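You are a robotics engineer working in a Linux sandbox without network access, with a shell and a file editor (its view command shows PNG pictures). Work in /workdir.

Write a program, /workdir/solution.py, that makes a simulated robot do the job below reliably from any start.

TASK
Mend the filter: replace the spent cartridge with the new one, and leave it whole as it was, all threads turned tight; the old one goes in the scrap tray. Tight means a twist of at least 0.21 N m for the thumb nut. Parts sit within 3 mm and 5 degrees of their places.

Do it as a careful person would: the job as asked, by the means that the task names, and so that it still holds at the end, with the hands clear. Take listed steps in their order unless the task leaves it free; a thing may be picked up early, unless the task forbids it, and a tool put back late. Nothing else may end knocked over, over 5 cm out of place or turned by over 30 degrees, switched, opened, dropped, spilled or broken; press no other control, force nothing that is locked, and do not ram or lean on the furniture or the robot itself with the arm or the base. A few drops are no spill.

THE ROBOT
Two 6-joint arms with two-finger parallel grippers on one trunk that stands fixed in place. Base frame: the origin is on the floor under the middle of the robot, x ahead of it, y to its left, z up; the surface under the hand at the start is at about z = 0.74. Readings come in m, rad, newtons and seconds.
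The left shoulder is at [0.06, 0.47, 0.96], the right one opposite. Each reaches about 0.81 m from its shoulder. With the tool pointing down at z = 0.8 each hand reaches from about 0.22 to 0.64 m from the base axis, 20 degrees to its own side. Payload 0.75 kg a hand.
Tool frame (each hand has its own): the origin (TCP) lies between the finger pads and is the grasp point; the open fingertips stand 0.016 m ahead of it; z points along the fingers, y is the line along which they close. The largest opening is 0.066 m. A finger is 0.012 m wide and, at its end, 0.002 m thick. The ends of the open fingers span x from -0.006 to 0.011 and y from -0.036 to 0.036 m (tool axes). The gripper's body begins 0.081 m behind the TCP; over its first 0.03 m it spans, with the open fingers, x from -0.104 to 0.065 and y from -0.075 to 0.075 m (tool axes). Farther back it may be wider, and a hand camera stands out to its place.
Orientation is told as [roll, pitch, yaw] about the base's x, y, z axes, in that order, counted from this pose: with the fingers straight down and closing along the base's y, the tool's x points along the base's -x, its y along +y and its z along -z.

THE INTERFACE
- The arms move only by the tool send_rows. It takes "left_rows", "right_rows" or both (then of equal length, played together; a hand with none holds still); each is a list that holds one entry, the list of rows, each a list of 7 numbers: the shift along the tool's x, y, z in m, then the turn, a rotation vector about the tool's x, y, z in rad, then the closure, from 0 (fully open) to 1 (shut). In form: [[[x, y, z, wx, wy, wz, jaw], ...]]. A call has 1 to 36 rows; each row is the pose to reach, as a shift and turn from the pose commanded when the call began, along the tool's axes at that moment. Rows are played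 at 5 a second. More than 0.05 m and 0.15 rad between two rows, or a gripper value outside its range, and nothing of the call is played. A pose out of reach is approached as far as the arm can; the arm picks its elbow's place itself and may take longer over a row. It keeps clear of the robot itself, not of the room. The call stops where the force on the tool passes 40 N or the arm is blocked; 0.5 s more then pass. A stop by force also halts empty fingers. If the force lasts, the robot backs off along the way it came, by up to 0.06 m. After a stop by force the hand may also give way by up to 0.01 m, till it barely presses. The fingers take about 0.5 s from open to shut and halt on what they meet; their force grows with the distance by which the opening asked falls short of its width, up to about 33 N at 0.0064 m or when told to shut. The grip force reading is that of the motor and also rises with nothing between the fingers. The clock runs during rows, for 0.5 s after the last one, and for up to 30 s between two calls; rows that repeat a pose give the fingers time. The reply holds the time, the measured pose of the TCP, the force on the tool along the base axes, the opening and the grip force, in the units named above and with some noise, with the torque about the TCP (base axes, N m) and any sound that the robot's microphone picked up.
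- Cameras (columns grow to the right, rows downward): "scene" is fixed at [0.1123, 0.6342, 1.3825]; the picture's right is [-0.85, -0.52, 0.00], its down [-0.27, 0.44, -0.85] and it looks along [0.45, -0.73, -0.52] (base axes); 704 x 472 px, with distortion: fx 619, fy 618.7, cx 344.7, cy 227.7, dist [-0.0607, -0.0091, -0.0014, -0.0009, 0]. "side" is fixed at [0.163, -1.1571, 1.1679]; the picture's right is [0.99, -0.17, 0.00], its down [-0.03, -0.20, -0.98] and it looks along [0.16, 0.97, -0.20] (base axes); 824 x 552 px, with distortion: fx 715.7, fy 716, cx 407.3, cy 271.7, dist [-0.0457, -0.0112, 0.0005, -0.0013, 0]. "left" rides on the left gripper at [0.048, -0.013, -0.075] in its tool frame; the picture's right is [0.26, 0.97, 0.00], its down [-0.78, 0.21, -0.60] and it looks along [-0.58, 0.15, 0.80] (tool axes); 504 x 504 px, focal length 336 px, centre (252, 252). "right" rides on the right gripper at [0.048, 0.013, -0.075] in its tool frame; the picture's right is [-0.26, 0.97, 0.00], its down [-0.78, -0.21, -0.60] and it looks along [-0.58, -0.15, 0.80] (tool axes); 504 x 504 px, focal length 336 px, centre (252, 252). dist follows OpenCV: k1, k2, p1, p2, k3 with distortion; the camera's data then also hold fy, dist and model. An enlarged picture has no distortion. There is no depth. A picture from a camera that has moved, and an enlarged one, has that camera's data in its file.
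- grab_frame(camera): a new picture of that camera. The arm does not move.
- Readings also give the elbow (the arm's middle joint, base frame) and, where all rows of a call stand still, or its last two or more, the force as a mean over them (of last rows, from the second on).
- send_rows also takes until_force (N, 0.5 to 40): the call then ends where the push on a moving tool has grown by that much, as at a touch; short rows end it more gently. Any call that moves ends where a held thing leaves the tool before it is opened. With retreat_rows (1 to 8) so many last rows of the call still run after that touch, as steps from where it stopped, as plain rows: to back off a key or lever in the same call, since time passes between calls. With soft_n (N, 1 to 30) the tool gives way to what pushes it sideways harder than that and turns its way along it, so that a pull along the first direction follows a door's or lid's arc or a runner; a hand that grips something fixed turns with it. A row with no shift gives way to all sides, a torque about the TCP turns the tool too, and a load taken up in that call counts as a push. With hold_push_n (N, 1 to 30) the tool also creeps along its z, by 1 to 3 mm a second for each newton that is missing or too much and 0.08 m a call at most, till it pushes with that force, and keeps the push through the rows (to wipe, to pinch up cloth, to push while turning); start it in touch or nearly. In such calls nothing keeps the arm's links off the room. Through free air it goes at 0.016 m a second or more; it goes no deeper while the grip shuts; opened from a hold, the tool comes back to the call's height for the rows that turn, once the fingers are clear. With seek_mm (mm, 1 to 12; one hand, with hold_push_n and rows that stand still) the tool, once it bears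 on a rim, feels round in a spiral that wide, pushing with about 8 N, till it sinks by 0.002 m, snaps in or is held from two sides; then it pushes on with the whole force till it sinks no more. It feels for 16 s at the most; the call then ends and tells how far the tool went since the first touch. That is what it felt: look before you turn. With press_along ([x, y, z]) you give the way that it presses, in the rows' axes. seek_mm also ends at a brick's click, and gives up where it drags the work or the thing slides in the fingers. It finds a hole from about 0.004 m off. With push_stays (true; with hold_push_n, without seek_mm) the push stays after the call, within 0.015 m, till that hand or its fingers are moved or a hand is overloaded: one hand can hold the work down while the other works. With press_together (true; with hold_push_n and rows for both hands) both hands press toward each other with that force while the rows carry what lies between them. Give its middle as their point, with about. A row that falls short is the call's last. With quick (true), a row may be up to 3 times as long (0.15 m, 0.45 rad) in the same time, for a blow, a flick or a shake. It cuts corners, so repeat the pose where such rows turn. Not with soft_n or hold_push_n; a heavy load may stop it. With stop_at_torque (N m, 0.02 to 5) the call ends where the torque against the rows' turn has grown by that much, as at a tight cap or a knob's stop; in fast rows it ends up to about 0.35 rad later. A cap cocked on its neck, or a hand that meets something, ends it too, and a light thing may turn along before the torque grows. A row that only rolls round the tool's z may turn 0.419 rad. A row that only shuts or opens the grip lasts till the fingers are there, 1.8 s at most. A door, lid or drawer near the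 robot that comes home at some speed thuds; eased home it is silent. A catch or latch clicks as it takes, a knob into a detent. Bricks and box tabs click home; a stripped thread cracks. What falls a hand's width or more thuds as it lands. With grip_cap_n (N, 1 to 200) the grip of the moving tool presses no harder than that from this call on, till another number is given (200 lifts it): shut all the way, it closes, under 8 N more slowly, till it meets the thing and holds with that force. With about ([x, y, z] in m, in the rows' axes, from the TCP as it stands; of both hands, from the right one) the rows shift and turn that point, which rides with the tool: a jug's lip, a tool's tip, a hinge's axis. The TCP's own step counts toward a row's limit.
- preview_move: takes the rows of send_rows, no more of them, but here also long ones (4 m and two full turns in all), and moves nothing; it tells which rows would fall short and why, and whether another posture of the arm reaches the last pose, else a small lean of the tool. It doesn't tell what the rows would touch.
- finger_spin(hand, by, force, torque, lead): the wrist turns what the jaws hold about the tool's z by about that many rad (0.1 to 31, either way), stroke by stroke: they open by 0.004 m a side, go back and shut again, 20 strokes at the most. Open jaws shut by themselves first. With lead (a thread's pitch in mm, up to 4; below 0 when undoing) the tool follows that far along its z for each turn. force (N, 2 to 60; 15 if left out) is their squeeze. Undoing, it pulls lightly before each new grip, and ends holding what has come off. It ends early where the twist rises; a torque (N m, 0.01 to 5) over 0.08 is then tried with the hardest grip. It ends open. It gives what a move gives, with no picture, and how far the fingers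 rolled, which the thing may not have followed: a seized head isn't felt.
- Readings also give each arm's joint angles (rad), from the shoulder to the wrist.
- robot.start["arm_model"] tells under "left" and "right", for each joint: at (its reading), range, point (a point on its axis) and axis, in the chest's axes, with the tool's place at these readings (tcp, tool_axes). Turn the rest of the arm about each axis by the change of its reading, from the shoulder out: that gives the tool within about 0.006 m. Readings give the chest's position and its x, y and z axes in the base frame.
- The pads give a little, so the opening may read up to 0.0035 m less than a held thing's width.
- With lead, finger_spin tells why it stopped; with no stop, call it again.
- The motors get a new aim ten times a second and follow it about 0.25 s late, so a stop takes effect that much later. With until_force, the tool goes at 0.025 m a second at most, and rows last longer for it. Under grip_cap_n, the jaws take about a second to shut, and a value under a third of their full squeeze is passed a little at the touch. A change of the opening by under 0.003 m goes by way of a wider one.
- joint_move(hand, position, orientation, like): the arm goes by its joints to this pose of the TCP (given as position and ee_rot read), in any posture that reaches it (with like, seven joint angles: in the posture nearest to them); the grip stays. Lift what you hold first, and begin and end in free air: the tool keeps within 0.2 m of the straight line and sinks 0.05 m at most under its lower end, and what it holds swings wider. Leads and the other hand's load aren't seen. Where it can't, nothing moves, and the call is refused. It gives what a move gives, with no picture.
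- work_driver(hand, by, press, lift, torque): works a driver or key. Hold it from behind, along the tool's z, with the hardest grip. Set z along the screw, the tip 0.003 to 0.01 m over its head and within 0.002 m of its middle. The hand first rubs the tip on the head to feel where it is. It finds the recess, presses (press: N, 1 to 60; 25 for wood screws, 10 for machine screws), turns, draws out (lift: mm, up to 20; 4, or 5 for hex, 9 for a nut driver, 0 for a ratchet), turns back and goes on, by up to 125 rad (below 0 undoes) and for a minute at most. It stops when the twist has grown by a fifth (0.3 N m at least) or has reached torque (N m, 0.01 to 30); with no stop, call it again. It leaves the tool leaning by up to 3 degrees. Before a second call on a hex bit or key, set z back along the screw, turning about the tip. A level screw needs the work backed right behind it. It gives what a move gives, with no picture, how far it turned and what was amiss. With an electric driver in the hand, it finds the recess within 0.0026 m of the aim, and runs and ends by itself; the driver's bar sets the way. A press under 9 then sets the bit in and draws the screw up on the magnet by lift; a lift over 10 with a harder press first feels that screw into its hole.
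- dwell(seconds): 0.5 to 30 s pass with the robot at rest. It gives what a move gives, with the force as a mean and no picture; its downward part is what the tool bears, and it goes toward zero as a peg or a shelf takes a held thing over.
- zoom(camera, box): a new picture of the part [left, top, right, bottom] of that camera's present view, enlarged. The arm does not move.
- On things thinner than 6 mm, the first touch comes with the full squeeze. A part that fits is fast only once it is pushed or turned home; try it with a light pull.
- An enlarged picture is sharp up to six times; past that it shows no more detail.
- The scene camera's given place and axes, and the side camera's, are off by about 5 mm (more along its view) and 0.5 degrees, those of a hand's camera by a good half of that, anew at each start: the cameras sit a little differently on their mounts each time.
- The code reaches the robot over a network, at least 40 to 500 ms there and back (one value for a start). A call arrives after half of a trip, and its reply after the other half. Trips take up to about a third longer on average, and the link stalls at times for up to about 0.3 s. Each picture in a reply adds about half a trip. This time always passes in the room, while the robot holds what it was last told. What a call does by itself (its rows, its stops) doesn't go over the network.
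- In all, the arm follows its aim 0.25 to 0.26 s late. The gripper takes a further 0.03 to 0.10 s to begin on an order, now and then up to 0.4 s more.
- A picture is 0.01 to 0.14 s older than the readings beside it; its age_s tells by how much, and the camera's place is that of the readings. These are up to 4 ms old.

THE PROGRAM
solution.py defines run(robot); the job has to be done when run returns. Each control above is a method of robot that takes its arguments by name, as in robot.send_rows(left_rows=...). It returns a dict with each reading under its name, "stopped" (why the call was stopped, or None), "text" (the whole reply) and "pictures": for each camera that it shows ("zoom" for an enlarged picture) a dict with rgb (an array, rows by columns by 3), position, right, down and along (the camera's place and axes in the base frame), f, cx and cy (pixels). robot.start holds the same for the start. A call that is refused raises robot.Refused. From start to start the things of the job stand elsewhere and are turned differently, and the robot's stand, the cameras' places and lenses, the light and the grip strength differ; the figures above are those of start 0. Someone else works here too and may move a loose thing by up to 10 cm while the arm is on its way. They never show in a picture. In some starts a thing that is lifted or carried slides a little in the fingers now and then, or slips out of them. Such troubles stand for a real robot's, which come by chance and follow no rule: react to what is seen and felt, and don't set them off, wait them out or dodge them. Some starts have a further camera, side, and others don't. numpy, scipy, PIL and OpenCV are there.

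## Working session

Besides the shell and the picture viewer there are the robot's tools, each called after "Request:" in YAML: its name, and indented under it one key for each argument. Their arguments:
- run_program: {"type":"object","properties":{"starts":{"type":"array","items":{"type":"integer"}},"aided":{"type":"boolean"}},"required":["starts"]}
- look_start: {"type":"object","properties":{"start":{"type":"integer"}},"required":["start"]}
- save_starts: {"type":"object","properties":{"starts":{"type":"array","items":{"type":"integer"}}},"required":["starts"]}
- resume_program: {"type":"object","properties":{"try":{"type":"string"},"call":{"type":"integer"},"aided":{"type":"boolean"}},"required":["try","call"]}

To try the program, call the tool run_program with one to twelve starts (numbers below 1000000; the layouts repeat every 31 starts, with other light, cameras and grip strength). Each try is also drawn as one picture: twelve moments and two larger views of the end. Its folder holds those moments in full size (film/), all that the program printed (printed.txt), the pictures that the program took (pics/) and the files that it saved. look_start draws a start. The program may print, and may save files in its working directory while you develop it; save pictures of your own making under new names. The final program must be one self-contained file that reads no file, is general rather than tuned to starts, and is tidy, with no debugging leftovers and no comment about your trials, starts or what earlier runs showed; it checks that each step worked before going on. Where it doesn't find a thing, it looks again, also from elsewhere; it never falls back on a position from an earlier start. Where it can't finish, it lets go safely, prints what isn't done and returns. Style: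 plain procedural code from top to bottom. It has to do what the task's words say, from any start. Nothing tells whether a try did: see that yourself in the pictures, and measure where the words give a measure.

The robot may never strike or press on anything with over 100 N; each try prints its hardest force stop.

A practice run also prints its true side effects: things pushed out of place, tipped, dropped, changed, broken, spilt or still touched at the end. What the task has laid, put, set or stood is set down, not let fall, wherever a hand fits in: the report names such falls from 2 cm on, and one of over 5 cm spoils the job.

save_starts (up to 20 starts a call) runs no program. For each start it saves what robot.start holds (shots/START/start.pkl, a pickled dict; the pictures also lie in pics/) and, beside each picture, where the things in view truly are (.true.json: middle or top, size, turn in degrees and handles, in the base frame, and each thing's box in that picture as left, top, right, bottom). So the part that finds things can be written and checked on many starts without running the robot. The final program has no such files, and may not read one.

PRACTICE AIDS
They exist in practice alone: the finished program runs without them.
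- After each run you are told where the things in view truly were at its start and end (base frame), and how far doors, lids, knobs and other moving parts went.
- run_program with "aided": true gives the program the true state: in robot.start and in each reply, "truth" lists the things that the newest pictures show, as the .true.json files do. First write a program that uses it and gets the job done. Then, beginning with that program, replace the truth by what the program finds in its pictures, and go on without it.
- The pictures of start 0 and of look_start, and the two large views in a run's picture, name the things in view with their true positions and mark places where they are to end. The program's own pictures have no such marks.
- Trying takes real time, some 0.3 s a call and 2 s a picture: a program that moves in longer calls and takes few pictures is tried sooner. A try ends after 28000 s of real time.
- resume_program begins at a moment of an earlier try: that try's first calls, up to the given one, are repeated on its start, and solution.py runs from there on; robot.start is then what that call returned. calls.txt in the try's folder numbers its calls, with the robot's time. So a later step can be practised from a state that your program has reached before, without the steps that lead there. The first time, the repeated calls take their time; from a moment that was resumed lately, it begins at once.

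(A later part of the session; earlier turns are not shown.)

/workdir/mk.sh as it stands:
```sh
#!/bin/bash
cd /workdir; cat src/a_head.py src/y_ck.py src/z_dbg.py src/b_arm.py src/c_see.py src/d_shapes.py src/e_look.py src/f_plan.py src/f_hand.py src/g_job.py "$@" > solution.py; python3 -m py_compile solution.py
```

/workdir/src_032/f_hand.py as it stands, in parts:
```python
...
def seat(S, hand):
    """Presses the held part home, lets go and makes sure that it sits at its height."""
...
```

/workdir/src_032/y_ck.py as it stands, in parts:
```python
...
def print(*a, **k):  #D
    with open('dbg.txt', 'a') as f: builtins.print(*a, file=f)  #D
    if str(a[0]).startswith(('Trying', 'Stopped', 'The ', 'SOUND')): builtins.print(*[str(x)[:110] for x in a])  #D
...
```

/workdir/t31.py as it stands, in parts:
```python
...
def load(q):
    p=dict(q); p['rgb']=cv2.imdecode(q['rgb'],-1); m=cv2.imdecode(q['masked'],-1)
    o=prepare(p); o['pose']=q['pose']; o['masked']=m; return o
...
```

```bash
cd /workdir && cp final_032.py solution.py && ls runs/034_start313/pics | grep -v json; cat src/z_dbg.py; grep -n "#D" src/f_hand.py src/g_job.py src/b_arm.py | cut -c1-220
```

```text
294_left.png
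295_scene.png
296_side.png
LOG = []  #D
def show(S, picture, name):  #D
    im = picture['rgb'][:, :, ::-1].copy()  #D
    im = cv2.resize(im, None, fx=1.5, fy=1.5, interpolation=cv2.INTER_CUBIC)  #D
    for k, uv in enumerate(picture.get('marks', [])):  #D
        for u, v in uv: cv2.circle(im, (int(((u + .5) * 1.5 - .5) * 16), int(((v + .5) * 1.5 - .5) * 16)), 14, [(0, 255, 255), (255, 0, 255), (0, 0, 255)][k % 3], -1, cv2.LINE_AA, 4)  #D
    S['n'] = S.get('n', 0) + 1  #D
    cv2.putText(im, '%d %s' % (S['n'], name), (5, 20), 0, 0.7, (0, 0, 255), 2)  #D
    cv2.imwrite('d%03d.jpg' % S['n'], im)  #D
    LOG.append(dict(kind='pic', n=S['n'], name=name, pic={k: (cv2.imencode('.png', v)[1] if k in ('rgb', 'masked') else v) for k, v in picture.items() if k not in ('image', 'marks')}, things={k: v.copy() for k, v in S['at'].items()}))  #D
def truth(S, name):  #D
    for t in S['reply'].get('truth', []):  #D
        if t['name'] == name: return t['centre'], 'yaw', t['yaw'], 'tilt', t['tilt']  #D
def mm(x): return np.round(np.array(x) * 1000, 1).tolist()  #D
def tell(S, name):  #D
    t = truth(S, NAMES[name])  #D
    if t and 'base' in S['at']:  #D
        S['true base'] = S.get('true base', [x['centre'] for x in S['robot'].start.get('truth', []) if x['name'] == 'filter bell'][:1] or [[0, 0]])  #D
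        mine = apply(S['at'][name], UP * SHAPES[name]['height'] / 2) - S['at']['base'][:3, 3]  #D
        true = np.array(t[0]) - np.r_[S['true base'][0][:2], TABLE]  #D
        print('      TRUE', name, mm(true), 'yaw', t[2], 'tilt', t[4], 'mine-true', mm(mine - true), 't', S['reply']['time'], flush=True)  #D
src/f_hand.py:37:            picture['best'] = picture.get('marks', [])[-1:]  #D
src/f_hand.py:38:    picture['marks'] = picture.get('best', [])  #D
src/f_hand.py:39:    print('  grip', name, mm(between(held, S['at'][name]))[:5], 'match %.2f' % best, 'w %.4f' % arm['width'], 'tilt %.2f' % grip_tilt(arm))  #D
src/f_hand.py:40:    show(S, picture, 'grip'); tell(S, name)  #D
src/f_hand.py:56:    print('  step', mm(step))  #D
src/f_hand.py:61:        show(S, picture, name)  #D
src/f_hand.py:97:        tell(S, name)  #D
src/f_hand.py:118:    show(S, picture, 'left ' + name); tell(S, name)  #D
src/f_hand.py:134:    print('  down', mm(S['at'][name][:3, 3] - place), 'low %.4f' % (lowest(name, S['at'][name]) - place[2]), np.round(arm['wrench'], 2))  #D
src/f_hand.py:152:        print('  past', name, ledge, mm(S['at'][name][:3, 3] - axis), np.round(arm['wrench'], 2)); tell(S, name)  #D
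src/f_hand.py:175:    print('  seat', name, mm(S['at'][name][:3, 3] - axis), np.round(arm['wrench'], 2))  #D
src/f_hand.py:178:    print('  seated', name, mm(foot - axis))  #D
src/f_hand.py:220:    print('  pull', mm(true_pose(arm)[:3, 3] - start[:3, 3]), np.round(arm['wrench'], 2)); tell(S, 'nut')  #D
src/f_hand.py:240:        print('  undo', mm(true_pose(S[hand])[:3, 3] - S['at']['base'][:3, 3]), 'w %.4f' % S[hand]['width'], S[hand]['squeeze'], np.round(S[hand]['wrench'], 2)); tell(S, 'nut')  #D
src/f_hand.py:258:        print('  tight q7 %.3f' % arm['q'][5], 'w %.4f' % arm['width'], 'twist %.3f' % twist(arm)); tell(S, 'nut')  #D
src/f_hand.py:270:        print('  on', mm(true_pose(arm)[:3, 3] - S['at']['base'][:3, 3]), 'q7 %.2f' % arm['q'][5], 'w %.4f' % arm['width'], 'twist %.3f' % twist(arm), np.round(arm['wrench'], 2)); tell(S, 'nut')  #D
src/g_job.py:22:        print(mm(S[hand]['error']))  #D
src/g_job.py:27:    print({k: mm(T[:3, 3]) for k, T in S['at'].items()})  #D
src/g_job.py:74:    print('  tray', mm(ends[[0, -1]]))  #D
src/g_job.py:107:        mark(S, 'nut_on')  #D
src/g_job.py:113:    print('  seated nut', mm(foot - base[:3, 3]))  #D
src/g_job.py:129:    show(S, picture, 'examine')  #D
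src/g_job.py:134:    tell(S, 'nut')  #D
src/g_job.py:147:        print('  on top', places)  #D
src/g_job.py:154:    show(S, picture, 'on rod?')  #D
src/g_job.py:158:    tell(S, name)  #D
src/g_job.py:168:    show(S, photo(S, hand), 'mishap'); print('   truth', [(t['name'], t.get('centre'), t.get('tilt')) for t in S['reply'].get('truth', []) if t['name'] in NAMES.values()])  #D
src/g_job.py:216:    robot = Counter(robot)  #D
src/g_job.py:230:            mark(S, 'step%d' % number)  #D
src/g_job.py:235:run_ = run  #D
src/g_job.py:236:def run(robot):  #D
src/g_job.py:237:    try: run_(robot)  #D
src/g_job.py:238:    finally: pickle.dump(LOG, open('log.pkl', 'wb'))  #D
src/b_arm.py:83:    S['reply'] = reply  #D
src/b_arm.py:144:    print('  swing', np.round(aim, 2), np.round(arm['q'] - aim, 2), reply['stopped'], reply['time'])  #D
src/b_arm.py:155:        print('STOP', reply['text'].splitlines()[-3:], reply['time'])  #D
src/b_arm.py:160:    LOG.append(dict(kind='move', hand=hand, q=arm['q'], aim=arm['aim'], w=arm['wrench'], t=reply['time'], stopped=stopped, squeeze=arm['squeeze'], holds=arm['holds'], tcp=true_pose(arm), call=S['robot'].
src/b_arm.py:161:    if 'heard' in reply: print('SOUND', reply['heard'], reply['time'])  #D
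```

```bash
cd /workdir && python3 - <<'E'
import cv2, numpy as np, json
d='runs/034_start313/pics/'
a=cv2.imread(d+'294_left.png')
out=[a]
for n in ('295_scene','296_side'):
    im=cv2.imread(d+n+'.png'); c=json.load(open(d+n+'.json'))
    c=c.get('camera',c)
    p=np.array([0.433,0.02,0.88])-np.array(c['position'])
    z=p@np.array(c['along']); u=c['cx']+c['f']*(p@np.array(c['right']))/z; v=c['cy']+c['f']*(p@np.array(c['down']))/z
    u,v=int(u),int(v)
    cr=im[v-36:v+36,u-36:u+36]
    out.append(cv2.resize(np.clip(cr*1.6,0,255).astype(np.uint8),(504,504),interpolation=cv2.INTER_CUBIC))
cv2.imwrite('v/b.png',np.hstack(out))
E
# statistics of hand height while screwing in earlier aided runs
grep -h -A1 "^  on " runs/029_start*/dbg.txt | head -40 | cut -c1-200
```

```text
  on [-0.9, 0.2, 160.2] q7 -2.74 w 0.0288 twist 0.030 [ 5.7  -9.5   3.3  -0.04  0.11  0.03]
      TRUE nut [0.0, 0.0, 151.0] yaw -4.0 tilt 0 mine-true [-1.6, -0.6, 1.7] t 391.5
  on [0.0, -0.1, 162.1] q7 -2.74 w 0.0287 twist 0.017 [-0.1  -0.1  -0.2  -0.13  0.15  0.01]
      TRUE nut [0.0, 0.0, 150.0] yaw 43.0 tilt 0 mine-true [-1.6, -0.6, 2.7] t 411.5
  on [-0.9, 0.5, 161.7] q7 -2.74 w 0.0285 twist 0.038 [-4.7   5.6   0.5  -0.02  0.16  0.04]
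      TRUE nut [0.0, 0.0, 149.0] yaw 88.0 tilt 0 mine-true [-1.6, -0.6, 3.7] t 426.8
  on [-0.8, 0.3, 157.9] q7 -2.74 w 0.0286 twist 0.019 [-1.2   2.3   0.3  -0.2   0.15  0.01]
      TRUE nut [0.0, 0.0, 148.0] yaw 133.0 tilt 0 mine-true [-1.6, -0.6, 4.7] t 442.1
  on [-1.0, 0.4, 156.2] q7 -2.74 w 0.0287 twist 0.039 [-2.5   3.9   0.3  -0.19  0.11  0.03]
      TRUE nut [0.0, 0.0, 147.0] yaw 178.0 tilt 0 mine-true [-1.6, -0.6, 5.7] t 456.1
  on [-1.2, 0.5, 157.1] q7 -2.74 w 0.0286 twist 0.056 [-4.5   5.2   0.5  -0.28  0.02  0.04]
      TRUE nut [0.0, 0.0, 146.0] yaw -137.0 tilt 0 mine-true [-1.6, -0.6, 6.7] t 470.6
  on [-0.7, 0.3, 157.2] q7 -2.74 w 0.0286 twist 0.081 [-1.1   0.2   2.4  -0.17  0.01  0.07]
      TRUE nut [0.0, 0.0, 145.0] yaw -92.0 tilt 0 mine-true [-1.6, -0.6, 7.7] t 486.6
--
  on [-2.8, 0.8, 156.9] q7 0.60 w 0.0287 twist -0.102 [-2.1   1.8   0.4   0.1  -0.15 -0.1 ]
      TRUE nut [0.0, 0.0, 144.0] yaw 145.0 tilt 0 mine-true [-1.6, -0.6, 8.7] t 497.3
--
  on top []
  candidate nut [356.7, 298.3, 740.0] 1.0
--
  on top []
  candidate nut [402.5, 312.5, 740.0] 0.99
--
  on [-1.7, 0.4, 161.3] q7 -2.74 w 0.0286 twist 0.032 [ 0.2  -0.4  -0.5  -0.06  0.04  0.03]
      TRUE nut [0.0, 0.0, 151.0] yaw -3.0 tilt 0 mine-true [-1.7, 0.0, 1.7] t 359.4
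  on [-1.7, 0.3, 161.8] q7 -2.74 w 0.0286 twist 0.044 [ 4.   -5.4   5.6  -0.01  0.26  0.04]
      TRUE nut [0.0, 0.0, 150.0] yaw 43.0 tilt 0 mine-true [-1.7, 0.0, 2.7] t 376.7
  on [-2.1, 0.6, 161.6] q7 -2.74 w 0.0286 twist 0.071 [-2.9   3.6   0.1  -0.25  0.09  0.06]
      TRUE nut [0.0, 0.0, 149.0] yaw 88.0 tilt 0 mine-true [-1.7, 0.0, 3.7] t 390.5
  on [-2.6, 0.7, 158.7] q7 -2.74 w 0.0286 twist 0.020 [-2.6   3.   -0.7  -0.23  0.12  0.01]
      TRUE nut [0.0, 0.0, 148.0] yaw 133.0 tilt 0 mine-true [-1.7, 0.0, 4.7] t 406.2
  on [-2.1, 0.4, 157.1] q7 -2.74 w 0.0287 twist -0.002 [ 3.8  -4.6   2.5  -0.13  0.26 -0.01]
      TRUE nut [0.0, 0.0, 147.0] yaw 178.0 tilt 0 mine-true [-1.7, 0.0, 5.7] t 423.9
  on [-1.7, 0.5, 155.1] q7 -2.74 w 0.0285 twist 0.057 [-3.2   4.2   0.   -0.23 -0.1   0.05]
      TRUE nut [0.0, 0.0, 146.0] yaw -136.0 tilt 0 mine-true [-1.7, 0.0, 6.7] t 441.0
  on [-1.9, 0.4, 156.1] q7 -2.74 w 0.0286 twist 0.088 [-0.4  -0.4   1.   -0.21  0.15  0.08]
      TRUE nut [0.0, 0.0, 145.0] yaw -91.0 tilt 0 mine-true [-1.7, 0.0, 7.7] t 454.8
--
  on [-2.4, 0.4, 153.7] q7 0.55 w 0.0288 twist -0.143 [-2.5   2.1  -0.1   0.05 -0.23 -0.14]
```

View /workdir/v/b.png

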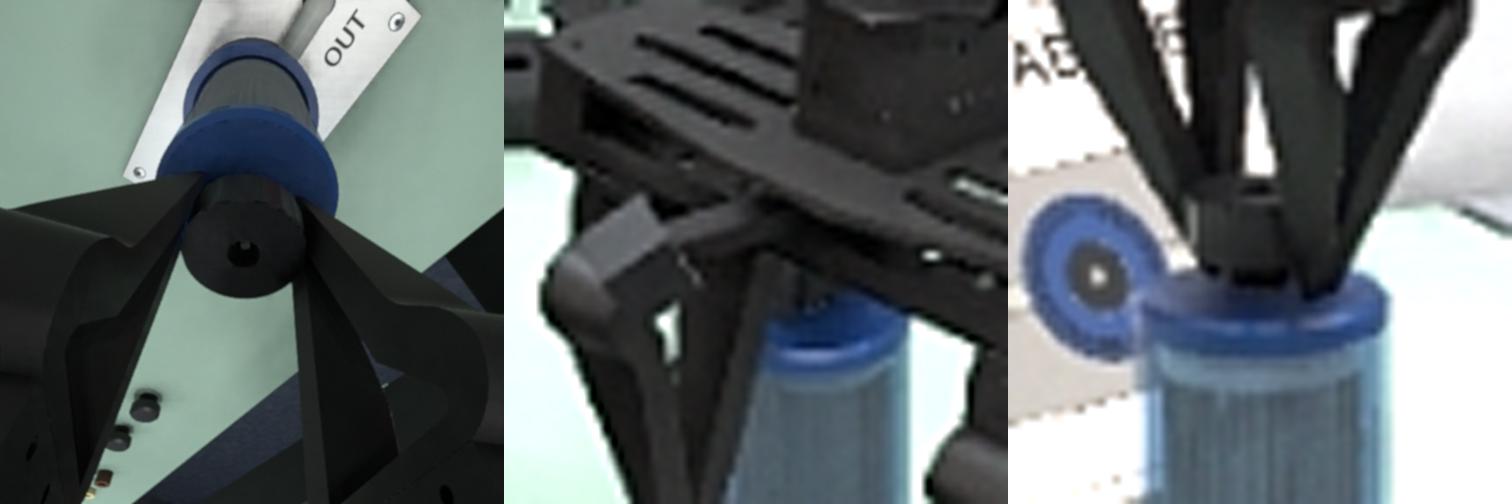

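```bash
cd /workdir && python3 - <<'E'
import cv2, numpy as np
d='runs/033_start315/pics/'
ns='090_left 092_left 099_left 103_left 105_left 107_left 110_left 117_left 120_left 123_left 125_left 136_left 141_left 143_left 146_left 148_left 155_left 157_left 159_left 162_left'.split()
ims=[]
for n in ns:
    im=cv2.resize(cv2.imread(d+n+'.png'),(360,360),interpolation=cv2.INTER_AREA)
    cv2.putText(im,n[:3],(4,18),0,0.6,(0,255,255),2); ims.append(im)
cv2.imwrite('v/b.png',np.vstack([np.hstack(ims[i:i+5]) for i in range(0,20,5)]))
E
python3 - <<'E'
import re,glob,numpy as np
on=[];un=[];seat=[]
for f in glob.glob('/workdir/runs/02[349]_start*/dbg.txt')+glob.glob('/workdir/runs/031_start*/dbg.txt'):
    L=open(f).read().splitlines()
    for a,b in zip(L,L[1:]):
        m=re.match(r'  (on|undo) \[(\S+), (\S+), (\S+)\]',a); t=re.match(r'\s+TRUE nut \[\S+, \S+, (\S+)\]',b)
        if m and t: (on if m[1]=='on' else un).append((float(m[4]),float(t[1])-10.5))
        m=re.match(r'  seated nut \[(\S+), (\S+), (\S+)\]',a)
        if m: seat.append(float(m[3]))
for n,v in (('on',on),('undo',un)):
    v=np.array(v); print(n,len(v),'tcp z',np.percentile(v[:,0],[0,1,5,25,50,75,95,100]),'over foot',np.percentile(v[:,0]-v[:,1],[0,1,5,25,50,75,95,99,100]))
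print('seat',len(seat),np.percentile(seat,[0,5,25,50,75,95,100]))
E
```

```text
on 361 tcp z [151.5  152.46 154.8  156.8  158.9  160.7  162.5  164.  ] over foot [16.8  17.78 19.4  20.8  21.7  22.6  24.3  25.64 26.7 ]
undo 336 tcp z [154.    155.935 157.4   159.3   161.    162.1   164.425 168.8  ] over foot [13.2   18.5   19.875 21.2   22.3   23.4   24.725 26.065 27.4  ]
seat 45 [134.3  134.52 134.8  135.   135.3  135.68 136.5 ]
```

View /workdir/v/b.png

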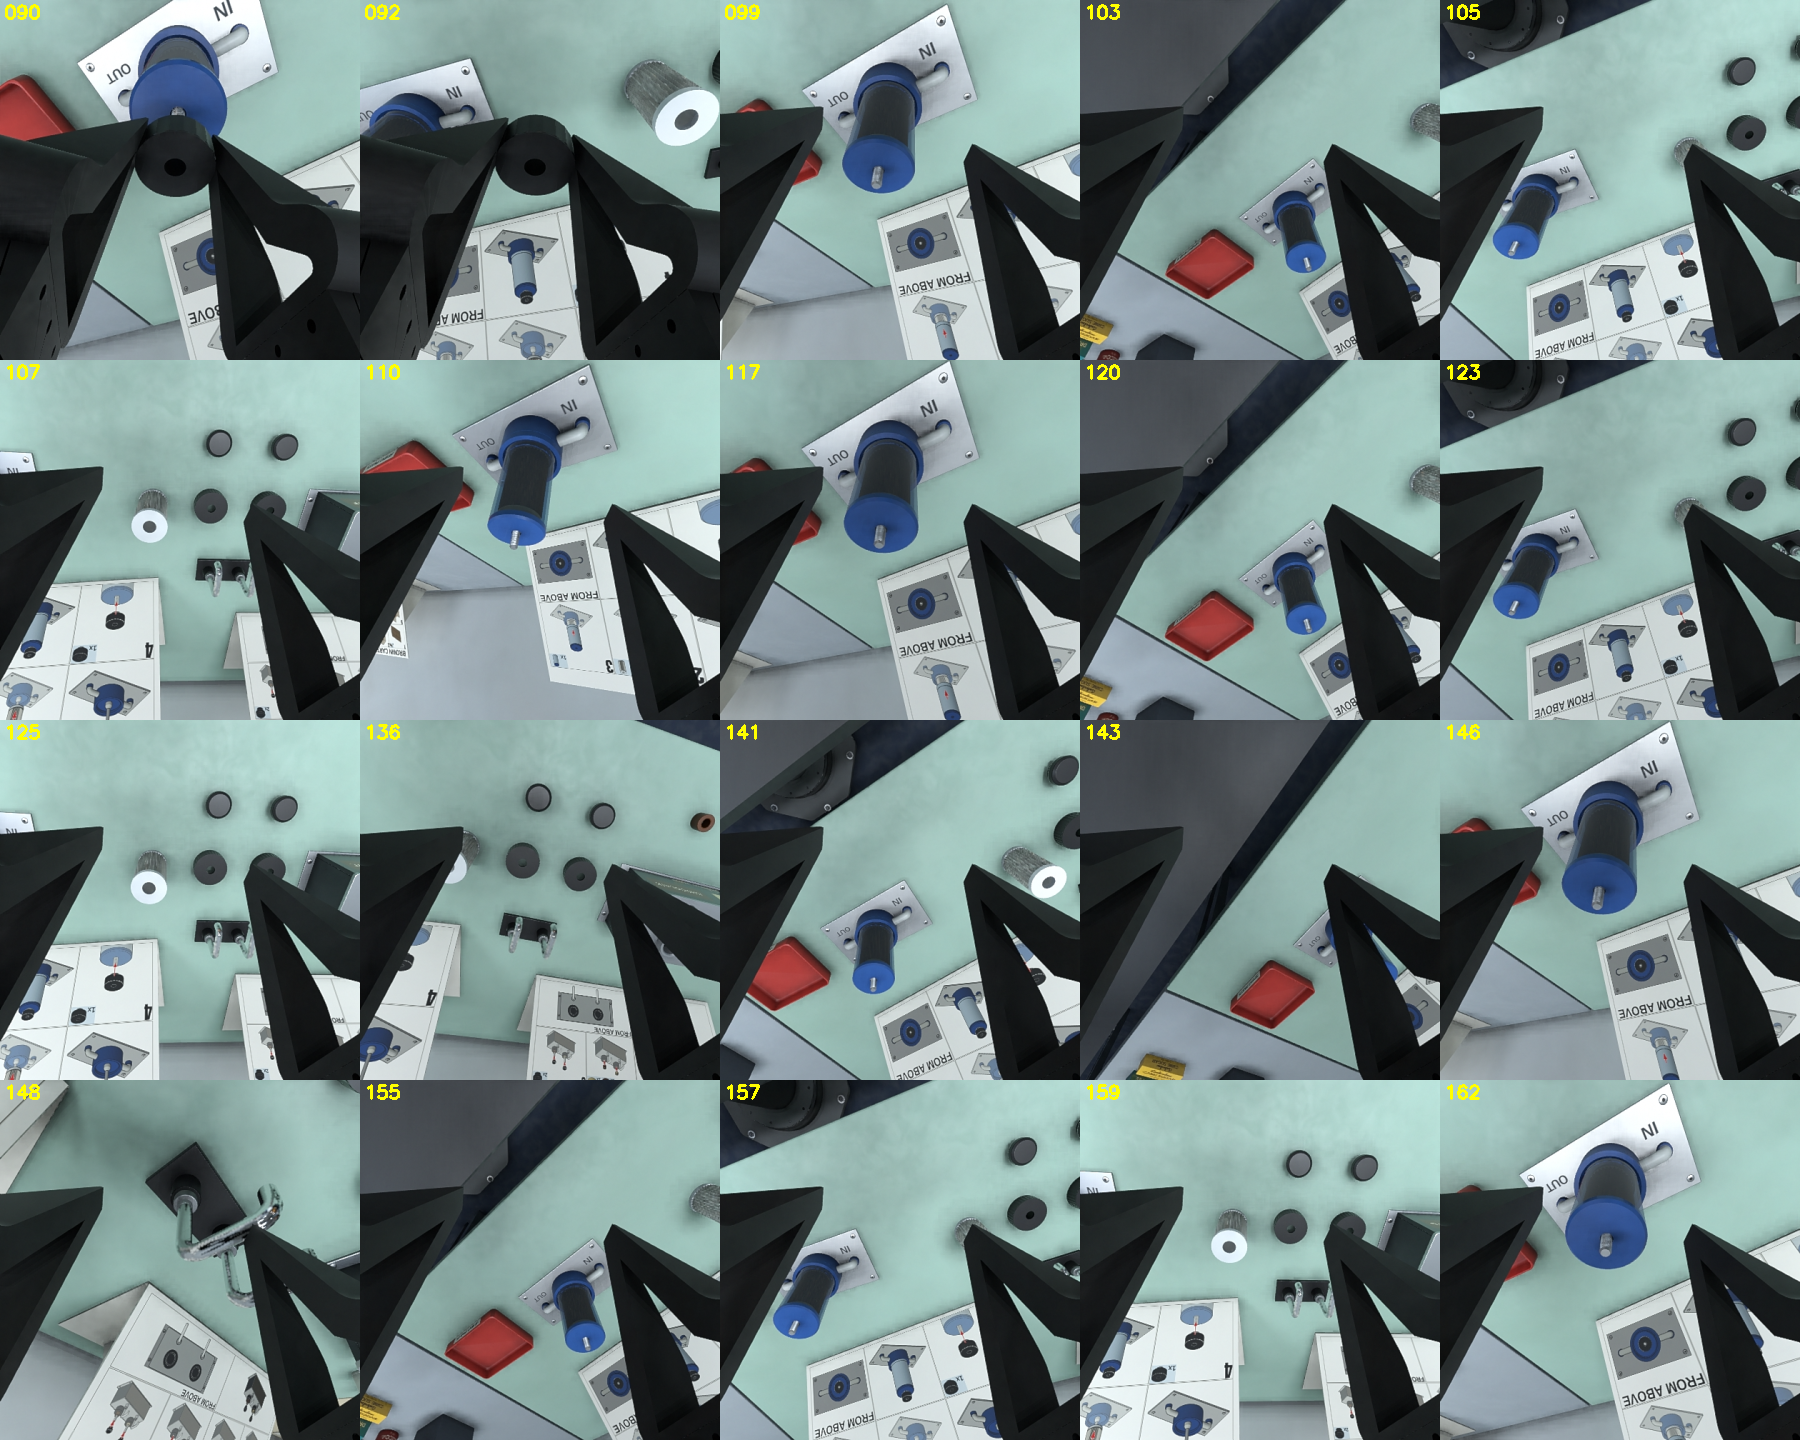

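```bash
cd /workdir && ./mk.sh && wc -l solution.py && cat src/y_ck.py | cut -c1-200 && cat lib.py | head -40
```

```text
1813 solution.py
import os, builtins  #D
def print(*a, **k):  #D
    with open('dbg.txt', 'a') as f: builtins.print(*a, file=f)  #D
    if str(a[0]).startswith(('Trying', 'Stopped', 'The ', 'SOUND')): builtins.print(*[str(x)[:110] for x in a])  #D
class Counter:  #D
    def __init__(self, robot): self.robot, self.calls, self.start, self.Refused, self.t = robot, 0, robot.start, robot.Refused, 0  #D
    def __getattr__(self, name):  #D
        def call(**k):  #D
            self.calls += 1  #D
            r = getattr(self.robot, name)(**k)  #D
            self.t = r.get('time', self.t)  #D
            for t in r.get('truth', []):  #D
                if t['name'] in ('new cartridge', 'scrap tray', 'filter bell', 'thumb nut', 'spent cartridge', 'leaflet'):  #D
                    LOG.append(dict(kind='truth', t=self.t, call=self.calls, name=t['name'], centre=t['centre'], tilt=t.get('tilt'), yaw=t.get('yaw')))  #D
            return r  #D
        return call  #D
def mark(S, name):  #D
    print('== mark', name, 'call', S['robot'].calls, 't', S['reply']['time'])  #D
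    pickle.dump(({k: v for k, v in S.items() if k not in ('robot', 'reply')}, S['robot'].calls), open('ck_%s.pkl' % name, 'wb'))  #D
def restore(robot, folder, name):  #D
    S, calls = pickle.load(open('/workdir/runs/%s/ck_%s.pkl' % (folder, name), 'rb'))  #D
    S['robot'] = robot; robot.calls = calls; S['reply'] = robot.start  #D
    return S  #D
import pickle,glob,sys,time
for f in ('a_head','b_arm','c_see','d_shapes','e_look','f_plan','f_hand','z_dbg'): exec(open(f'/workdir/src/{f}.py').read())
_prepare=prepare
def prepare(p,gains=None): return _prepare(p,np.ones(3) if gains is None else gains)
np.set_printoptions(precision=3,suppress=True,linewidth=200)
def pics(run):
    out={}
    for e in pickle.load(open(f'/workdir/runs/{run}/log.pkl','rb')):
        if isinstance(e,dict) and e.get('kind')=='pic':
            p=e['pic']
            for k in ('rgb','masked'):
                if p[k].ndim==1 or p[k].shape[1]==1: p[k]=cv2.imdecode(p[k],-1)
            q=prepare(p); q['pose']=p['pose']; q['masked']=p['masked']; q['things']=e['things']; q['name']=e['name']; q['truth']=e.get('truth',[]); out[e['n']]=q
    return out
def draw(p,items,scale=1.8):
    im=cv2.resize(p['rgb'][:,:,::-1],None,fx=scale,fy=scale,interpolation=cv2.INTER_CUBIC)
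    for k,(T,shape) in enumerate(items):
        for u,v in visible_edges(p,T,shape,(),shape['spacing'])[1]:
            cv2.circle(im,(int(((u+.5)*scale-.5)*16),int(((v+.5)*scale-.5)*16)),16,[(0,255,255),(255,0,255),(0,0,255)][k%3],-1,cv2.LINE_AA,4)
    return im
def tile(ims,c=2,name='v/a.png'):
    h=max(i.shape[0] for i in ims); w=max(i.shape[1] for i in ims)
    ims=[cv2.copyMakeBorder(i,0,h-i.shape[0],0,w-i.shape[1],0) for i in ims]
    while len(ims)%c: ims.append(ims[0]*0)
    cv2.imwrite('/workdir/'+name,np.vstack([np.hstack(ims[k:k+c]) for k in range(0,len(ims),c)]))
def tune(p,T,edge,spacing=0.0008,span=(-0.003,0.003),idx=2,solids=()):
    """scan one size of an edge for the best edge strength"""
    res=[]
    for d in np.arange(span[0],span[1],0.0001):
        e=list(edge); e[idx]+=d
        pts,px,n,ch,_=visible_edges(p,T,{'edges':[tuple(e)],'solids':list(solids)},(),spacing)
        if len(pts)<3: continue
        res.append((profiles(p,px,n,ch,0)[:,0].mean(),e[idx]))
    r=np.array(res); pk=[(round(r[i,1]*1e3,1),round(r[i,0])) for i in range(1,len(r)-1) if r[i,0]>r[i-1,0] and r[i,0]>=r[i+1,0] and r[i,0]>4]
    return pk
def state(run, upto=10**6):
    S,_=pickle.load(open(f'/workdir/runs/{run}/ck_step0.pkl','rb')); P=pics(run); group=[]
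    for n in sorted(P):
        if n>upto: break
        if P[n]['name']=='survey':
```

Request:
run_program:
  starts: [313,315]
  aided: true

```text
start 313: the program ran to its end; ended at 493 s after 280 calls; force stops 0; side effects: none; picture: runs/035_start313/film.png
truly, at the start (base frame, m): new cartridge middle [0.508, 0.156, 0.787], turned -46.0 degrees; filter bell middle [0.433, 0.02, 0.822], turned -90.0 degrees; thumb nut middle [0.433, 0.02, 0.884], turned -90.0 degrees; spent cartridge middle [0.433, 0.02, 0.817], turned -90.0 degrees; scrap top [0.423, -0.195, 0.744], turned -90.0 degrees; scrap tray middle [0.423, -0.195, 0.754], turned -90.0 degrees; plunger knob middle [0.353, 0.375, 0.752], turned -90.0 degrees; locking collar middle [0.448, 0.375, 0.751], turned -90.0 degrees; spout middle [0.552, 0.387, 0.787], turned -90.0 degrees; plunger knob middle [0.353, 0.47, 0.752], turned -90.0 degrees
truly, at the end (base frame, m): new cartridge middle [0.433, 0.02, 0.817], turned -60.0 degrees; filter bell middle [0.433, 0.019, 0.822], turned -52.0 degrees; thumb nut middle [0.433, 0.02, 0.884], turned 124.0 degrees; spent cartridge middle [0.427, -0.195, 0.791], turned -107.0 degrees; scrap top [0.423, -0.195, 0.744], turned -90.0 degrees; plunger knob middle [0.353, 0.375, 0.752], turned -90.0 degrees; plunger knob middle [0.353, 0.47, 0.752], turned -90.0 degrees; locking collar middle [0.448, 0.375, 0.751], turned -90.0 degrees; scrap tray middle [0.423, -0.195, 0.754], turned -90.0 degrees; locking collar middle [0.448, 0.47, 0.751], turned -90.0 degrees; spout middle [0.552, 0.387, 0.787], turned -90.0 degrees; spout middle [0.552, 0.443, 0.787], turned -90.0 degrees; cane sugar box middle [0.348, -0.562, 0.755],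 turned 3.0 degrees; shipping label middle [0.531, -0.542, 0.815], turned -90.0 degrees; spout holder middle [0.578, 0.415, 0.752], turned -90.0 degrees; label feeder middle [0.564, -0.542, 0.777], turned -90.0 degrees
The thumb nut was tightened with 0.40 N m.

start 315: the program ran to its end; ended at 523 s after 289 calls; force stops 0; side effects: none; picture: runs/035_start315/film.png
truly, at the start (base frame, m): new cartridge middle [0.449, 0.383, 0.787], turned 120.0 degrees; filter bell middle [0.433, 0.12, 0.822], turned -90.0 degrees; thumb nut middle [0.433, 0.12, 0.884], turned -90.0 degrees; spent cartridge middle [0.433, 0.12, 0.817], turned -90.0 degrees; scrap top [0.423, -0.095, 0.744], turned -90.0 degrees; scrap tray middle [0.423, -0.095, 0.754], turned -90.0 degrees; plunger knob middle [0.353, 0.475, 0.752], turned -90.0 degrees
truly, at the end (base frame, m): new cartridge middle [0.433, 0.12, 0.817], turned 88.0 degrees; filter bell middle [0.433, 0.119, 0.822], turned -90.0 degrees; thumb nut middle [0.433, 0.12, 0.884], turned 130.0 degrees; spent cartridge middle [0.432, -0.091, 0.791], turned -102.0 degrees; scrap top [0.423, -0.095, 0.744], turned -90.0 degrees; cane sugar box middle [0.348, -0.462, 0.755], turned 3.0 degrees; plunger knob middle [0.353, 0.475, 0.752], turned -90.0 degrees; shipping label middle [0.531, -0.442, 0.815], turned -90.0 degrees; locking collar middle [0.448, 0.475, 0.751], turned -90.0 degrees; drip coffee box middle [0.348, -0.557, 0.761], turned -2.0 degrees; label feeder middle [0.564, -0.442, 0.777], turned -90.0 degrees; plunger knob middle [0.353, 0.57, 0.752], turned -90.0 degrees; spout middle [0.552, 0.487, 0.787], turned -90.0 degrees; scrap tray middle [0.423, -0.095, 0.754], turned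 -90.0 degrees; cocoa tin middle [0.468, -0.567, 0.76], turned -90.0 degrees; locking collar middle [0.448, 0.57, 0.751], turned -90.0 degrees
truly, parts that move: brown carton left bottom flap turns from 90 (shut) to 0 (open) degrees: 0 at the start, 0 to 0 on the way, 0 at the end; brown carton left wall turns from 90 (shut) to 0 (open) degrees: 2 at the start, 2 to 2 on the way, 2 at the end
The thumb nut was tightened with 0.37 N m.
```

```bash
cd /workdir && cp final_032.py solution.py && for s in 313 315; do echo == $s; grep -A1 "^  on \|^  undo\|seated nut\|^  tight" runs/035_start$s/dbg.txt | grep -v "^--" | paste - - | sed 's/mine-true.*t / t /; s/  */ /g' | cut -c1-190; done; grep -n "^\[\|located\|error" runs/035_start313/dbg.txt | head -30 | cut -c1-200
```

```text
== 313
 undo [-0.0, -0.4, 157.8] w 0.0286 31.4 [ 4.4 -4.3 3.7 0.06 0.2 0. ]	 TRUE nut [0.0, 0.0, 146.0] yaw -138.0 tilt 0 t 66.3
 undo [-0.4, 0.2, 157.3] w 0.0289 32.3 [ 3.3 -3.1 0.4 0.17 0.17 -0.02]	 TRUE nut [0.0, 0.0, 147.0] yaw 176.0 tilt 0 t 80.9
 undo [-0.3, 0.0, 160.7] w 0.0286 31.3 [ 0.1 -1.2 4.7 0.09 0.13 -0.06]	 TRUE nut [0.0, 0.0, 148.0] yaw 130.0 tilt 0 t 90.3
 undo [-0.4, 0.2, 158.5] w 0.0284 32.6 [ 0.4 -1.2 1.3 0.17 -0.01 -0.07]	 TRUE nut [0.0, 0.0, 149.0] yaw 84.0 tilt 0 t 100.3
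 undo [-0.1, -0.7, 160.8] w 0.0285 32.8 [ 3.4 -4.8 6.3 0.15 0.17 -0.07]	 TRUE nut [0.0, 0.0, 150.0] yaw 39.0 tilt 0 t 109.7
 undo [-0.7, 0.6, 162.4] w 0.0285 32.2 [ 2.5 -3.8 0.9 0.2 0.09 -0.04]	 TRUE nut [0.0, 0.0, 151.0] yaw -7.0 tilt 0 t 124.0
 undo [-0.6, -0.1, 166.0] w 0.0286 32.2 [0.3 0. 0.6 0.08 0.01 0.05]	 TRUE nut [0.0, 0.0, 153.0] yaw -52.0 tilt 1 t 135.0
 on [-0.4, 0.2, 160.6] q7 -2.74 w 0.0285 twist 0.005 [-4.5 4.7 -3.3 -0.06 -0.12 0.01]	 TRUE nut [0.0, 0.0, 151.0] yaw -4.0 tilt 0 t 368.3
 on [-0.7, 0.6, 162.0] q7 -2.74 w 0.0287 twist 0.059 [-0.1 -0.3 -3.9 0.04 0.19 0.05]	 TRUE nut [0.0, 0.0, 150.0] yaw 42.0 tilt 0 t 384.1
 on [-0.9, 0.6, 159.5] q7 -2.74 w 0.0286 twist 0.042 [ 2.4 -3.5 -0.1 0.02 0.24 0.03]	 TRUE nut [0.0, 0.0, 149.0] yaw 87.0 tilt 0 t 397.9
 on [-1.2, 0.5, 154.0] q7 -2.74 w 0.0269 twist 0.055 [-4. 4. -0.2 -0.29 -0.11 0.05]	 TRUE nut [0.0, 0.0, 148.0] yaw 132.0 tilt 0 t 413.2
 on [-0.4, 0.3, 157.8] q7 -2.74 w 0.0288 twist 0.069 [-4.9 6. -4.7 -0.27 -0.01 0.06]	 TRUE nut [0.0, 0.0, 147.0] yaw 177.0 tilt 0 t 427.1
 on [-0.1, 0.0, 158.9] q7 -2.74 w 0.0288 twist 0.032 [ 2.1 -4.1 3.3 -0.07 0.26 0.02]	 TRUE nut [0.0, 0.0, 146.0] yaw -137.0 tilt 0 t 440.9
 on [-0.2, 0.0, 156.4] q7 -2.74 w 0.0287 twist 0.097 [-4.2 6. -0.2 -0.22 0.02 0.09]	 TRUE nut [0.0, 0.0, 145.0] yaw -92.0 tilt 0 t 458.3
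 on [-0.7, -0.0, 155.4] q7 0.45 w 0.0287 twist -0.223 [ 3.4 -5. 6.7 0.2 0.09 -0.22]	 TRUE nut [0.0, 0.0, 144.0] yaw 135.0 tilt 0 t 470.9
 tight q7 0.450 w 0.0287 twist 0.132	 TRUE nut [0.0, 0.0, 144.0] yaw 135.0 tilt 0 t 472.1
 tight q7 0.421 w 0.0287 twist 0.251	 TRUE nut [0.0, 0.0, 144.0] yaw 133.0 tilt 0 t 473.2
 tight q7 0.377 w 0.0287 twist 0.271	 TRUE nut [0.0, 0.0, 144.0] yaw 131.0 tilt 0 t 474.4
 tight q7 0.339 w 0.0287 twist 0.358	 TRUE nut [0.0, 0.0, 144.0] yaw 129.0 tilt 0 t 475.5
 tight q7 0.302 w 0.0287 twist 0.383	 TRUE nut [0.0, 0.0, 144.0] yaw 127.0 tilt 0 t 476.7
 tight q7 0.260 w 0.0287 twist 0.450	 TRUE nut [0.0, 0.0, 144.0] yaw 124.0 tilt 0 t 477.8
 seated nut [0.2, -0.2, 135.7]	The thumb nut was tightened with 0.40 N m.
== 315
 undo [0.2, -0.6, 158.7] w 0.0286 31.9 [ 0.9 -1.6 0.1 -0.3 0.11 0.02]	 TRUE nut [0.0, 0.0, 146.0] yaw -135.0 tilt 0 t 65.0
 undo [0.1, -0.8, 159.9] w 0.0288 32.2 [-1.5 -0.7 -0.3 -0.3 0.05 0. ]	 TRUE nut [0.0, 0.0, 147.0] yaw 180.0 tilt 0 t 74.7
 undo [0.4, -1.1, 160.6] w 0.0289 32.1 [ 3.8 -1.5 1.9 -0.01 0.3 -0.06]	 TRUE nut [0.0, 0.0, 148.0] yaw 135.0 tilt 0 t 84.4
 undo [-0.1, -0.4, 161.1] w 0.0287 32.0 [ 1.2 0.2 1.5 -0.12 0.31 -0.03]	 TRUE nut [0.0, 0.0, 149.0] yaw 90.0 tilt 0 t 94.6
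 undo [0.3, -0.9, 161.3] w 0.0288 32.3 [ 0.8 -0.5 2.9 -0.07 0.08 -0.02]	 TRUE nut [0.0, 0.0, 150.0] yaw 44.0 tilt 0 t 104.9
 undo [0.1, -0.4, 162.2] w 0.0288 32.2 [-1.3 -0.1 0.4 -0.13 0. -0.02]	 TRUE nut [0.0, 0.0, 151.0] yaw -1.0 tilt 0 t 114.5
 undo [0.4, -0.7, 163.3] w 0.0289 32.3 [-0.1 -0.5 0.7 0.07 0.13 -0.03]	 TRUE nut [0.0, 0.0, 152.0] yaw -46.0 tilt 0 t 124.8
 on [-0.7, 2.5, 162.0] q7 -2.74 w 0.0285 twist 0.044 [-3.1 3.6 3.1 0.03 -0.18 0.05]	 TRUE nut [0.0, 0.0, 151.0] yaw 1.0 tilt 0 t 390.7
 on [1.2, 2.2, 160.6] q7 -2.74 w 0.0285 twist 0.050 [-1.8 2.6 0. 0.04 -0.24 0.06]	 TRUE nut [0.0, 0.0, 150.0] yaw 48.0 tilt 0 t 406.2
 on [1.0, 2.2, 159.4] q7 -2.74 w 0.0287 twist 0.062 [-0.8 0.9 0.5 0.25 -0.04 0.04]	 TRUE nut [0.0, 0.0, 149.0] yaw 94.0 tilt 0 t 422.1
 on [0.9, 2.2, 158.6] q7 -2.74 w 0.0285 twist 0.081 [-0.4 0.4 -0.1 0.23 -0.01 0.06]	 TRUE nut [0.0, 0.0, 148.0] yaw 140.0 tilt 0 t 437.3
 on [1.1, 2.1, 158.0] q7 -2.74 w 0.0287 twist 0.076 [ 0.8 -0.1 0. 0.25 0.02 0.05]	 TRUE nut [0.0, 0.0, 147.0] yaw -175.0 tilt 0 t 453.9
 on [0.9, 2.2, 157.2] q7 -2.74 w 0.0287 twist 0.101 [ 0.6 0. -0.2 0.21 0.01 0.08]	 TRUE nut [0.0, 0.0, 146.0] yaw -130.0 tilt 0 t 468.7
 on [1.0, 2.2, 156.6] q7 -2.74 w 0.0285 twist 0.024 [-0.5 -0.4 0.1 0.2 -0.1 0.01]	 TRUE nut [0.0, 0.0, 145.0] yaw -86.0 tilt 0 t 484.6
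 on [-2.1, 2.5, 156.1] q7 0.56 w 0.0285 twist -0.158 [ 1.3 -0.5 4.5 0.03 0.15 -0.17]	 TRUE nut [0.0, 0.0, 144.0] yaw 149.0 tilt 0 t 496.2
 tight q7 0.561 w 0.0285 twist 0.166	 TRUE nut [0.0, 0.0, 144.0] yaw 149.0 tilt 0 t 497.6
 tight q7 0.518 w 0.0285 twist 0.189	 TRUE nut [0.0, 0.0, 144.0] yaw 146.0 tilt 0 t 498.8
 tight q7 0.476 w 0.0285 twist 0.223	 TRUE nut [0.0, 0.0, 144.0] yaw 144.0 tilt 0 t 500.3
 tight q7 0.431 w 0.0285 twist 0.223	 TRUE nut [0.0, 0.0, 144.0] yaw 141.0 tilt 0 t 501.5
 tight q7 0.393 w 0.0285 twist 0.262	 TRUE nut [0.0, 0.0, 144.0] yaw 139.0 tilt 0 t 502.7
 tight q7 0.356 w 0.0285 twist 0.301	 TRUE nut [0.0, 0.0, 144.0] yaw 137.0 tilt 0 t 503.9
 tight q7 0.316 w 0.0285 twist 0.341	 TRUE nut [0.0, 0.0, 144.0] yaw 135.0 tilt 0 t 505.1
 tight q7 0.274 w 0.0285 twist 0.384	 TRUE nut [0.0, 0.0, 144.0] yaw 132.0 tilt 0 t 506.3
 tight q7 0.235 w 0.0285 twist 0.432	 TRUE nut [0.0, 0.0, 144.0] yaw 131.0 tilt 0 t 507.6
 seated nut [-0.3, 2.4, 134.8]	The thumb nut was tightened with 0.37 N m.
9:[-10.4, 0.3, 1.8, 20.7, 21.5, 65.3, 12.2, -14.5, 0.7]
13:[-2.7, -0.5, 0.2, 6.7, 43.0, 14.8, 17.5, -13.4, 1.5]
```

```bash
cd /workdir && python3 - <<'E'
import pickle,glob,numpy as np
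def hist(run,name='filter bell'):
    L=pickle.load(open(f'runs/{run}/log.pkl','rb')); last=None; out=[]
    for e in L:
        if e.get('kind')=='truth' and e['name']==name and e['yaw']!=last:
            out.append(f"{e['t']:.0f}s/{e['call']}:{e['yaw']:.0f}(z{e['centre'][2]:.3f})"); last=e['yaw']
    return out
print(hist('035_start313')); print(hist('035_start315'))
for f in sorted(glob.glob('runs/029_start*/log.pkl')+glob.glob('runs/024_start*/log.pkl')):
    r=f.split('/')[1]; h=hist(r); print(r,' '.join(x.split(':')[1] for x in h)[:230])
E
grep -n "== mark" runs/035_start313/dbg.txt; sed -n 1,40p runs/035_start313/dbg.txt | cut -c1-170
```

```text
['2s/1:-90(z0.822)', '186s/107:-83(z0.961)', '310s/187:-90(z0.961)', '333s/202:-91(z0.822)', '403s/237:-90(z0.822)', '418s/243:-57(z0.822)', '432s/248:-53(z0.822)', '463s/260:-52(z0.822)']
['1s/1:-90(z0.822)', '179s/98:-95(z0.960)', '324s/192:-90(z0.958)']
024_start47 -90(z0.822) -89(z0.959) -92(z0.960) -89(z0.964)
024_start60 -90(z0.822) -85(z0.961) -90(z0.961) -89(z0.822)
024_start61 -90(z0.822) -96(z0.956) -97(z0.792) -96(z0.960) -90(z0.960)
024_start62 -90(z0.822) -78(z0.963) -79(z0.792) -78(z0.962) -90(z0.961) -91(z0.832) -90(z0.833) -91(z0.822) -90(z0.822)
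024_start63 -90(z0.822) -86(z0.963) -75(z0.792) -79(z0.962) -82(z0.849) -81(z0.836) -82(z0.835) -80(z0.822)
024_start64 -90(z0.822) -66(z0.961) -67(z0.792) -90(z0.959)
024_start65 -90(z0.822) -83(z0.961) -84(z0.792) -91(z0.959) -90(z0.916) -91(z0.919) -90(z0.920) -91(z0.849) -90(z0.832) -91(z0.822) -90(z0.822) -91(z0.822) -89(z0.822)
024_start66 -90(z0.822) -91(z0.822) -94(z0.962) -93(z0.818) -94(z0.792) -91(z0.956) -87(z0.822) -47(z0.822)
024_start67 -90(z0.822) -106(z0.958) -105(z0.792) -89(z0.957)
024_start68 -90(z0.822) -68(z0.963) -67(z0.819) -68(z0.792) -91(z0.959) -90(z0.902) -91(z0.850) -89(z0.822)
024_start69 -90(z0.822) -92(z0.962) -89(z0.962) -90(z0.822) -89(z0.822)
024_start70 -90(z0.822) -65(z0.961) -66(z0.792) -90(z0.960) -91(z0.830) -90(z0.831) -91(z0.822) -92(z0.822)
029_start201 -90(z0.822) -67(z0.961) -90(z0.961) -86(z0.822)
029_start212 -90(z0.822) -104(z0.961) -25(z0.765) -48(z0.731) 73(z0.029)
029_start213 -90(z0.822) -67(z0.960) -68(z0.816) -67(z0.792) -68(z0.792) -90(z0.959) -89(z0.822) -88(z0.822)
029_start214 -90(z0.822) -92(z0.822) -93(z0.822) -108(z0.957) -107(z0.957) -93(z0.959) -94(z0.849) -93(z0.849) -89(z0.822)
029_start224 -90(z0.822) -93(z0.961) -94(z0.792) -93(z0.961) -90(z0.958)
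029_start230 -90(z0.822) -89(z0.952) -96(z0.960) -89(z0.959)
029_start235 -90(z0.822) -82(z0.959) -90(z0.958) -89(z0.921) -90(z0.832) -89(z0.822)
029_start236 -90(z0.822) -76(z0.958) -60(z0.792) -72(z0.959)
029_start266 -90(z0.822) -81(z0.961) -90(z0.958)
029_start274 -90(z0.822) -106(z0.957) -105(z0.816) -90(z0.959)
029_start277 -90(z0.822) -83(z0.962) -90(z0.959) -89(z0.917) -90(z0.919) -89(z0.919) -85(z0.822)
029_start62 -90(z0.822) -96(z0.822) -73(z0.960) -72(z0.960) -96(z0.960) -97(z0.822) -87(z0.822)
69:== mark step0 call 26 t 31.2
123:== mark step1 call 89 t 156.7
165:== mark step2 call 115 t 197.1
191:== mark step3 call 148 t 247.3
215:== mark step4 call 175 t 290.7
243:== mark step5 call 207 t 339.3
259:== mark nut_on call 224 t 364.2
293:== mark step6 call 274 t 482.5
  swing [ 0.5  -0.09  1.78  0.    1.6  -0.  ] [ 0.    0.02 -0.   -0.    0.    0.01] None 1.5
mount left [-1.9, -1.2, 0.6, -2.3, -0.0, 3.5] 0.73
  swing [ 0.5  -0.09  1.78  0.    1.6  -0.  ] [ 0.    0.02  0.   -0.    0.    0.  ] None 3.0
mount right [6.1, 2.0, -1.6, 0.3, 0.0, -0.4] 0.88
filter [448.9, 18.0, 729.4] 0.54 485
  hand right fix [10.0, -19.6, -0.7, -4.7, 33.1, -78.6] match 0.53 425
mount right [5.5, 2.3, -2.1, 0.4, 0.0, -0.6] 0.89
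  hand right fix [0.1, 0.6, 0.6, 0.3, -0.2, -0.1] match 0.53 426
[-10.4, 0.3, 1.8, 20.7, 21.5, 65.3, 12.2, -14.5, 0.7]
  hand left fix [11.7, -6.7, 1.1, 28.6, 32.7, 19.3] match 0.50 435
mount left [-2.0, -1.0, 0.2, -2.4, -0.2, 4.3] 0.8
  hand left fix [0.3, -0.0, 0.4, -0.1, -0.1, -0.7] match 0.51 435
[-2.7, -0.5, 0.2, 6.7, 43.0, 14.8, 17.5, -13.4, 1.5]
  candidate tray [430.0, -197.5, 740.0] 0.71
  candidate tray [435.0, -212.0, 740.0] 1.0
  tray fit [434.2, -211.4, 736.8] yaw 1.57 match 0.50 180
  candidate tray [432.3, -196.4, 740.0] 0.92
  tray fit [431.1, -218.6, 738.5] yaw 1.57 match 0.42 180
  candidate tray [435.0, -295.0, 740.0] 0.54
  candidate new [517.5, 147.5, 740.0] 0.77
  see new [3.4, -7.1, 1.0, -2.0, -3.7] match 0.71 281 lean 0.00 low 0.001
  candidate new [576.7, -88.3, 740.0] 0.7
  see new [4.4, -5.7, -0.5, 1.5, 12.1] match 0.16 305 lean 0.01 low -0.001
  candidate new [552.9, -10.4, 740.0] 0.67
  see new [12.4, -9.6, 2.7, 7.3, 3.0] match 0.14 346 lean 0.01 low 0.003
  candidate new [559.2, -46.7, 740.0] 0.66
  see new [8.9, 6.4, 5.5, 3.0, 1.9] match 0.14 344 lean 0.00 low 0.005
  candidate new [611.3, -181.2, 740.0] 0.76
  see new [-1.3, 2.3, -1.7, 0.3, 10.9] match 0.16 344 lean 0.01 low -0.002
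  candidate new [588.2, -100.6, 740.0] 0.69
  see new [1.9, 1.2, -1.2, -2.0, 14.1] match 0.12 346 lean 0.01 low -0.002
  candidate new [595.0, -138.6, 740.0] 0.68
  see new [2.4, 1.3, 0.2, -2.9, 10.3] match 0.10 344 lean 0.01 low 0.000
  candidate new [559.1, 13.6, 740.0] 0.67
  see new [13.1, -8.3, 1.6, 5.9, 4.1] match 0.12 344 lean 0.01 low 0.001
  candidate new [626.3, -215.0, 740.0] 0.68
  see new [0.1, 0.7, -1.0, 0.4, 4.0] match 0.09 317 lean 0.00 low -0.001
  candidate new [668.3, -207.1, 740.0] 0.64
  see new [-0.4, -4.5, -1.1, 2.9, 1.7] match 0.10 344 lean 0.00 low -0.001
  candidate new [320.0, -360.0, 740.0] 0.6
```

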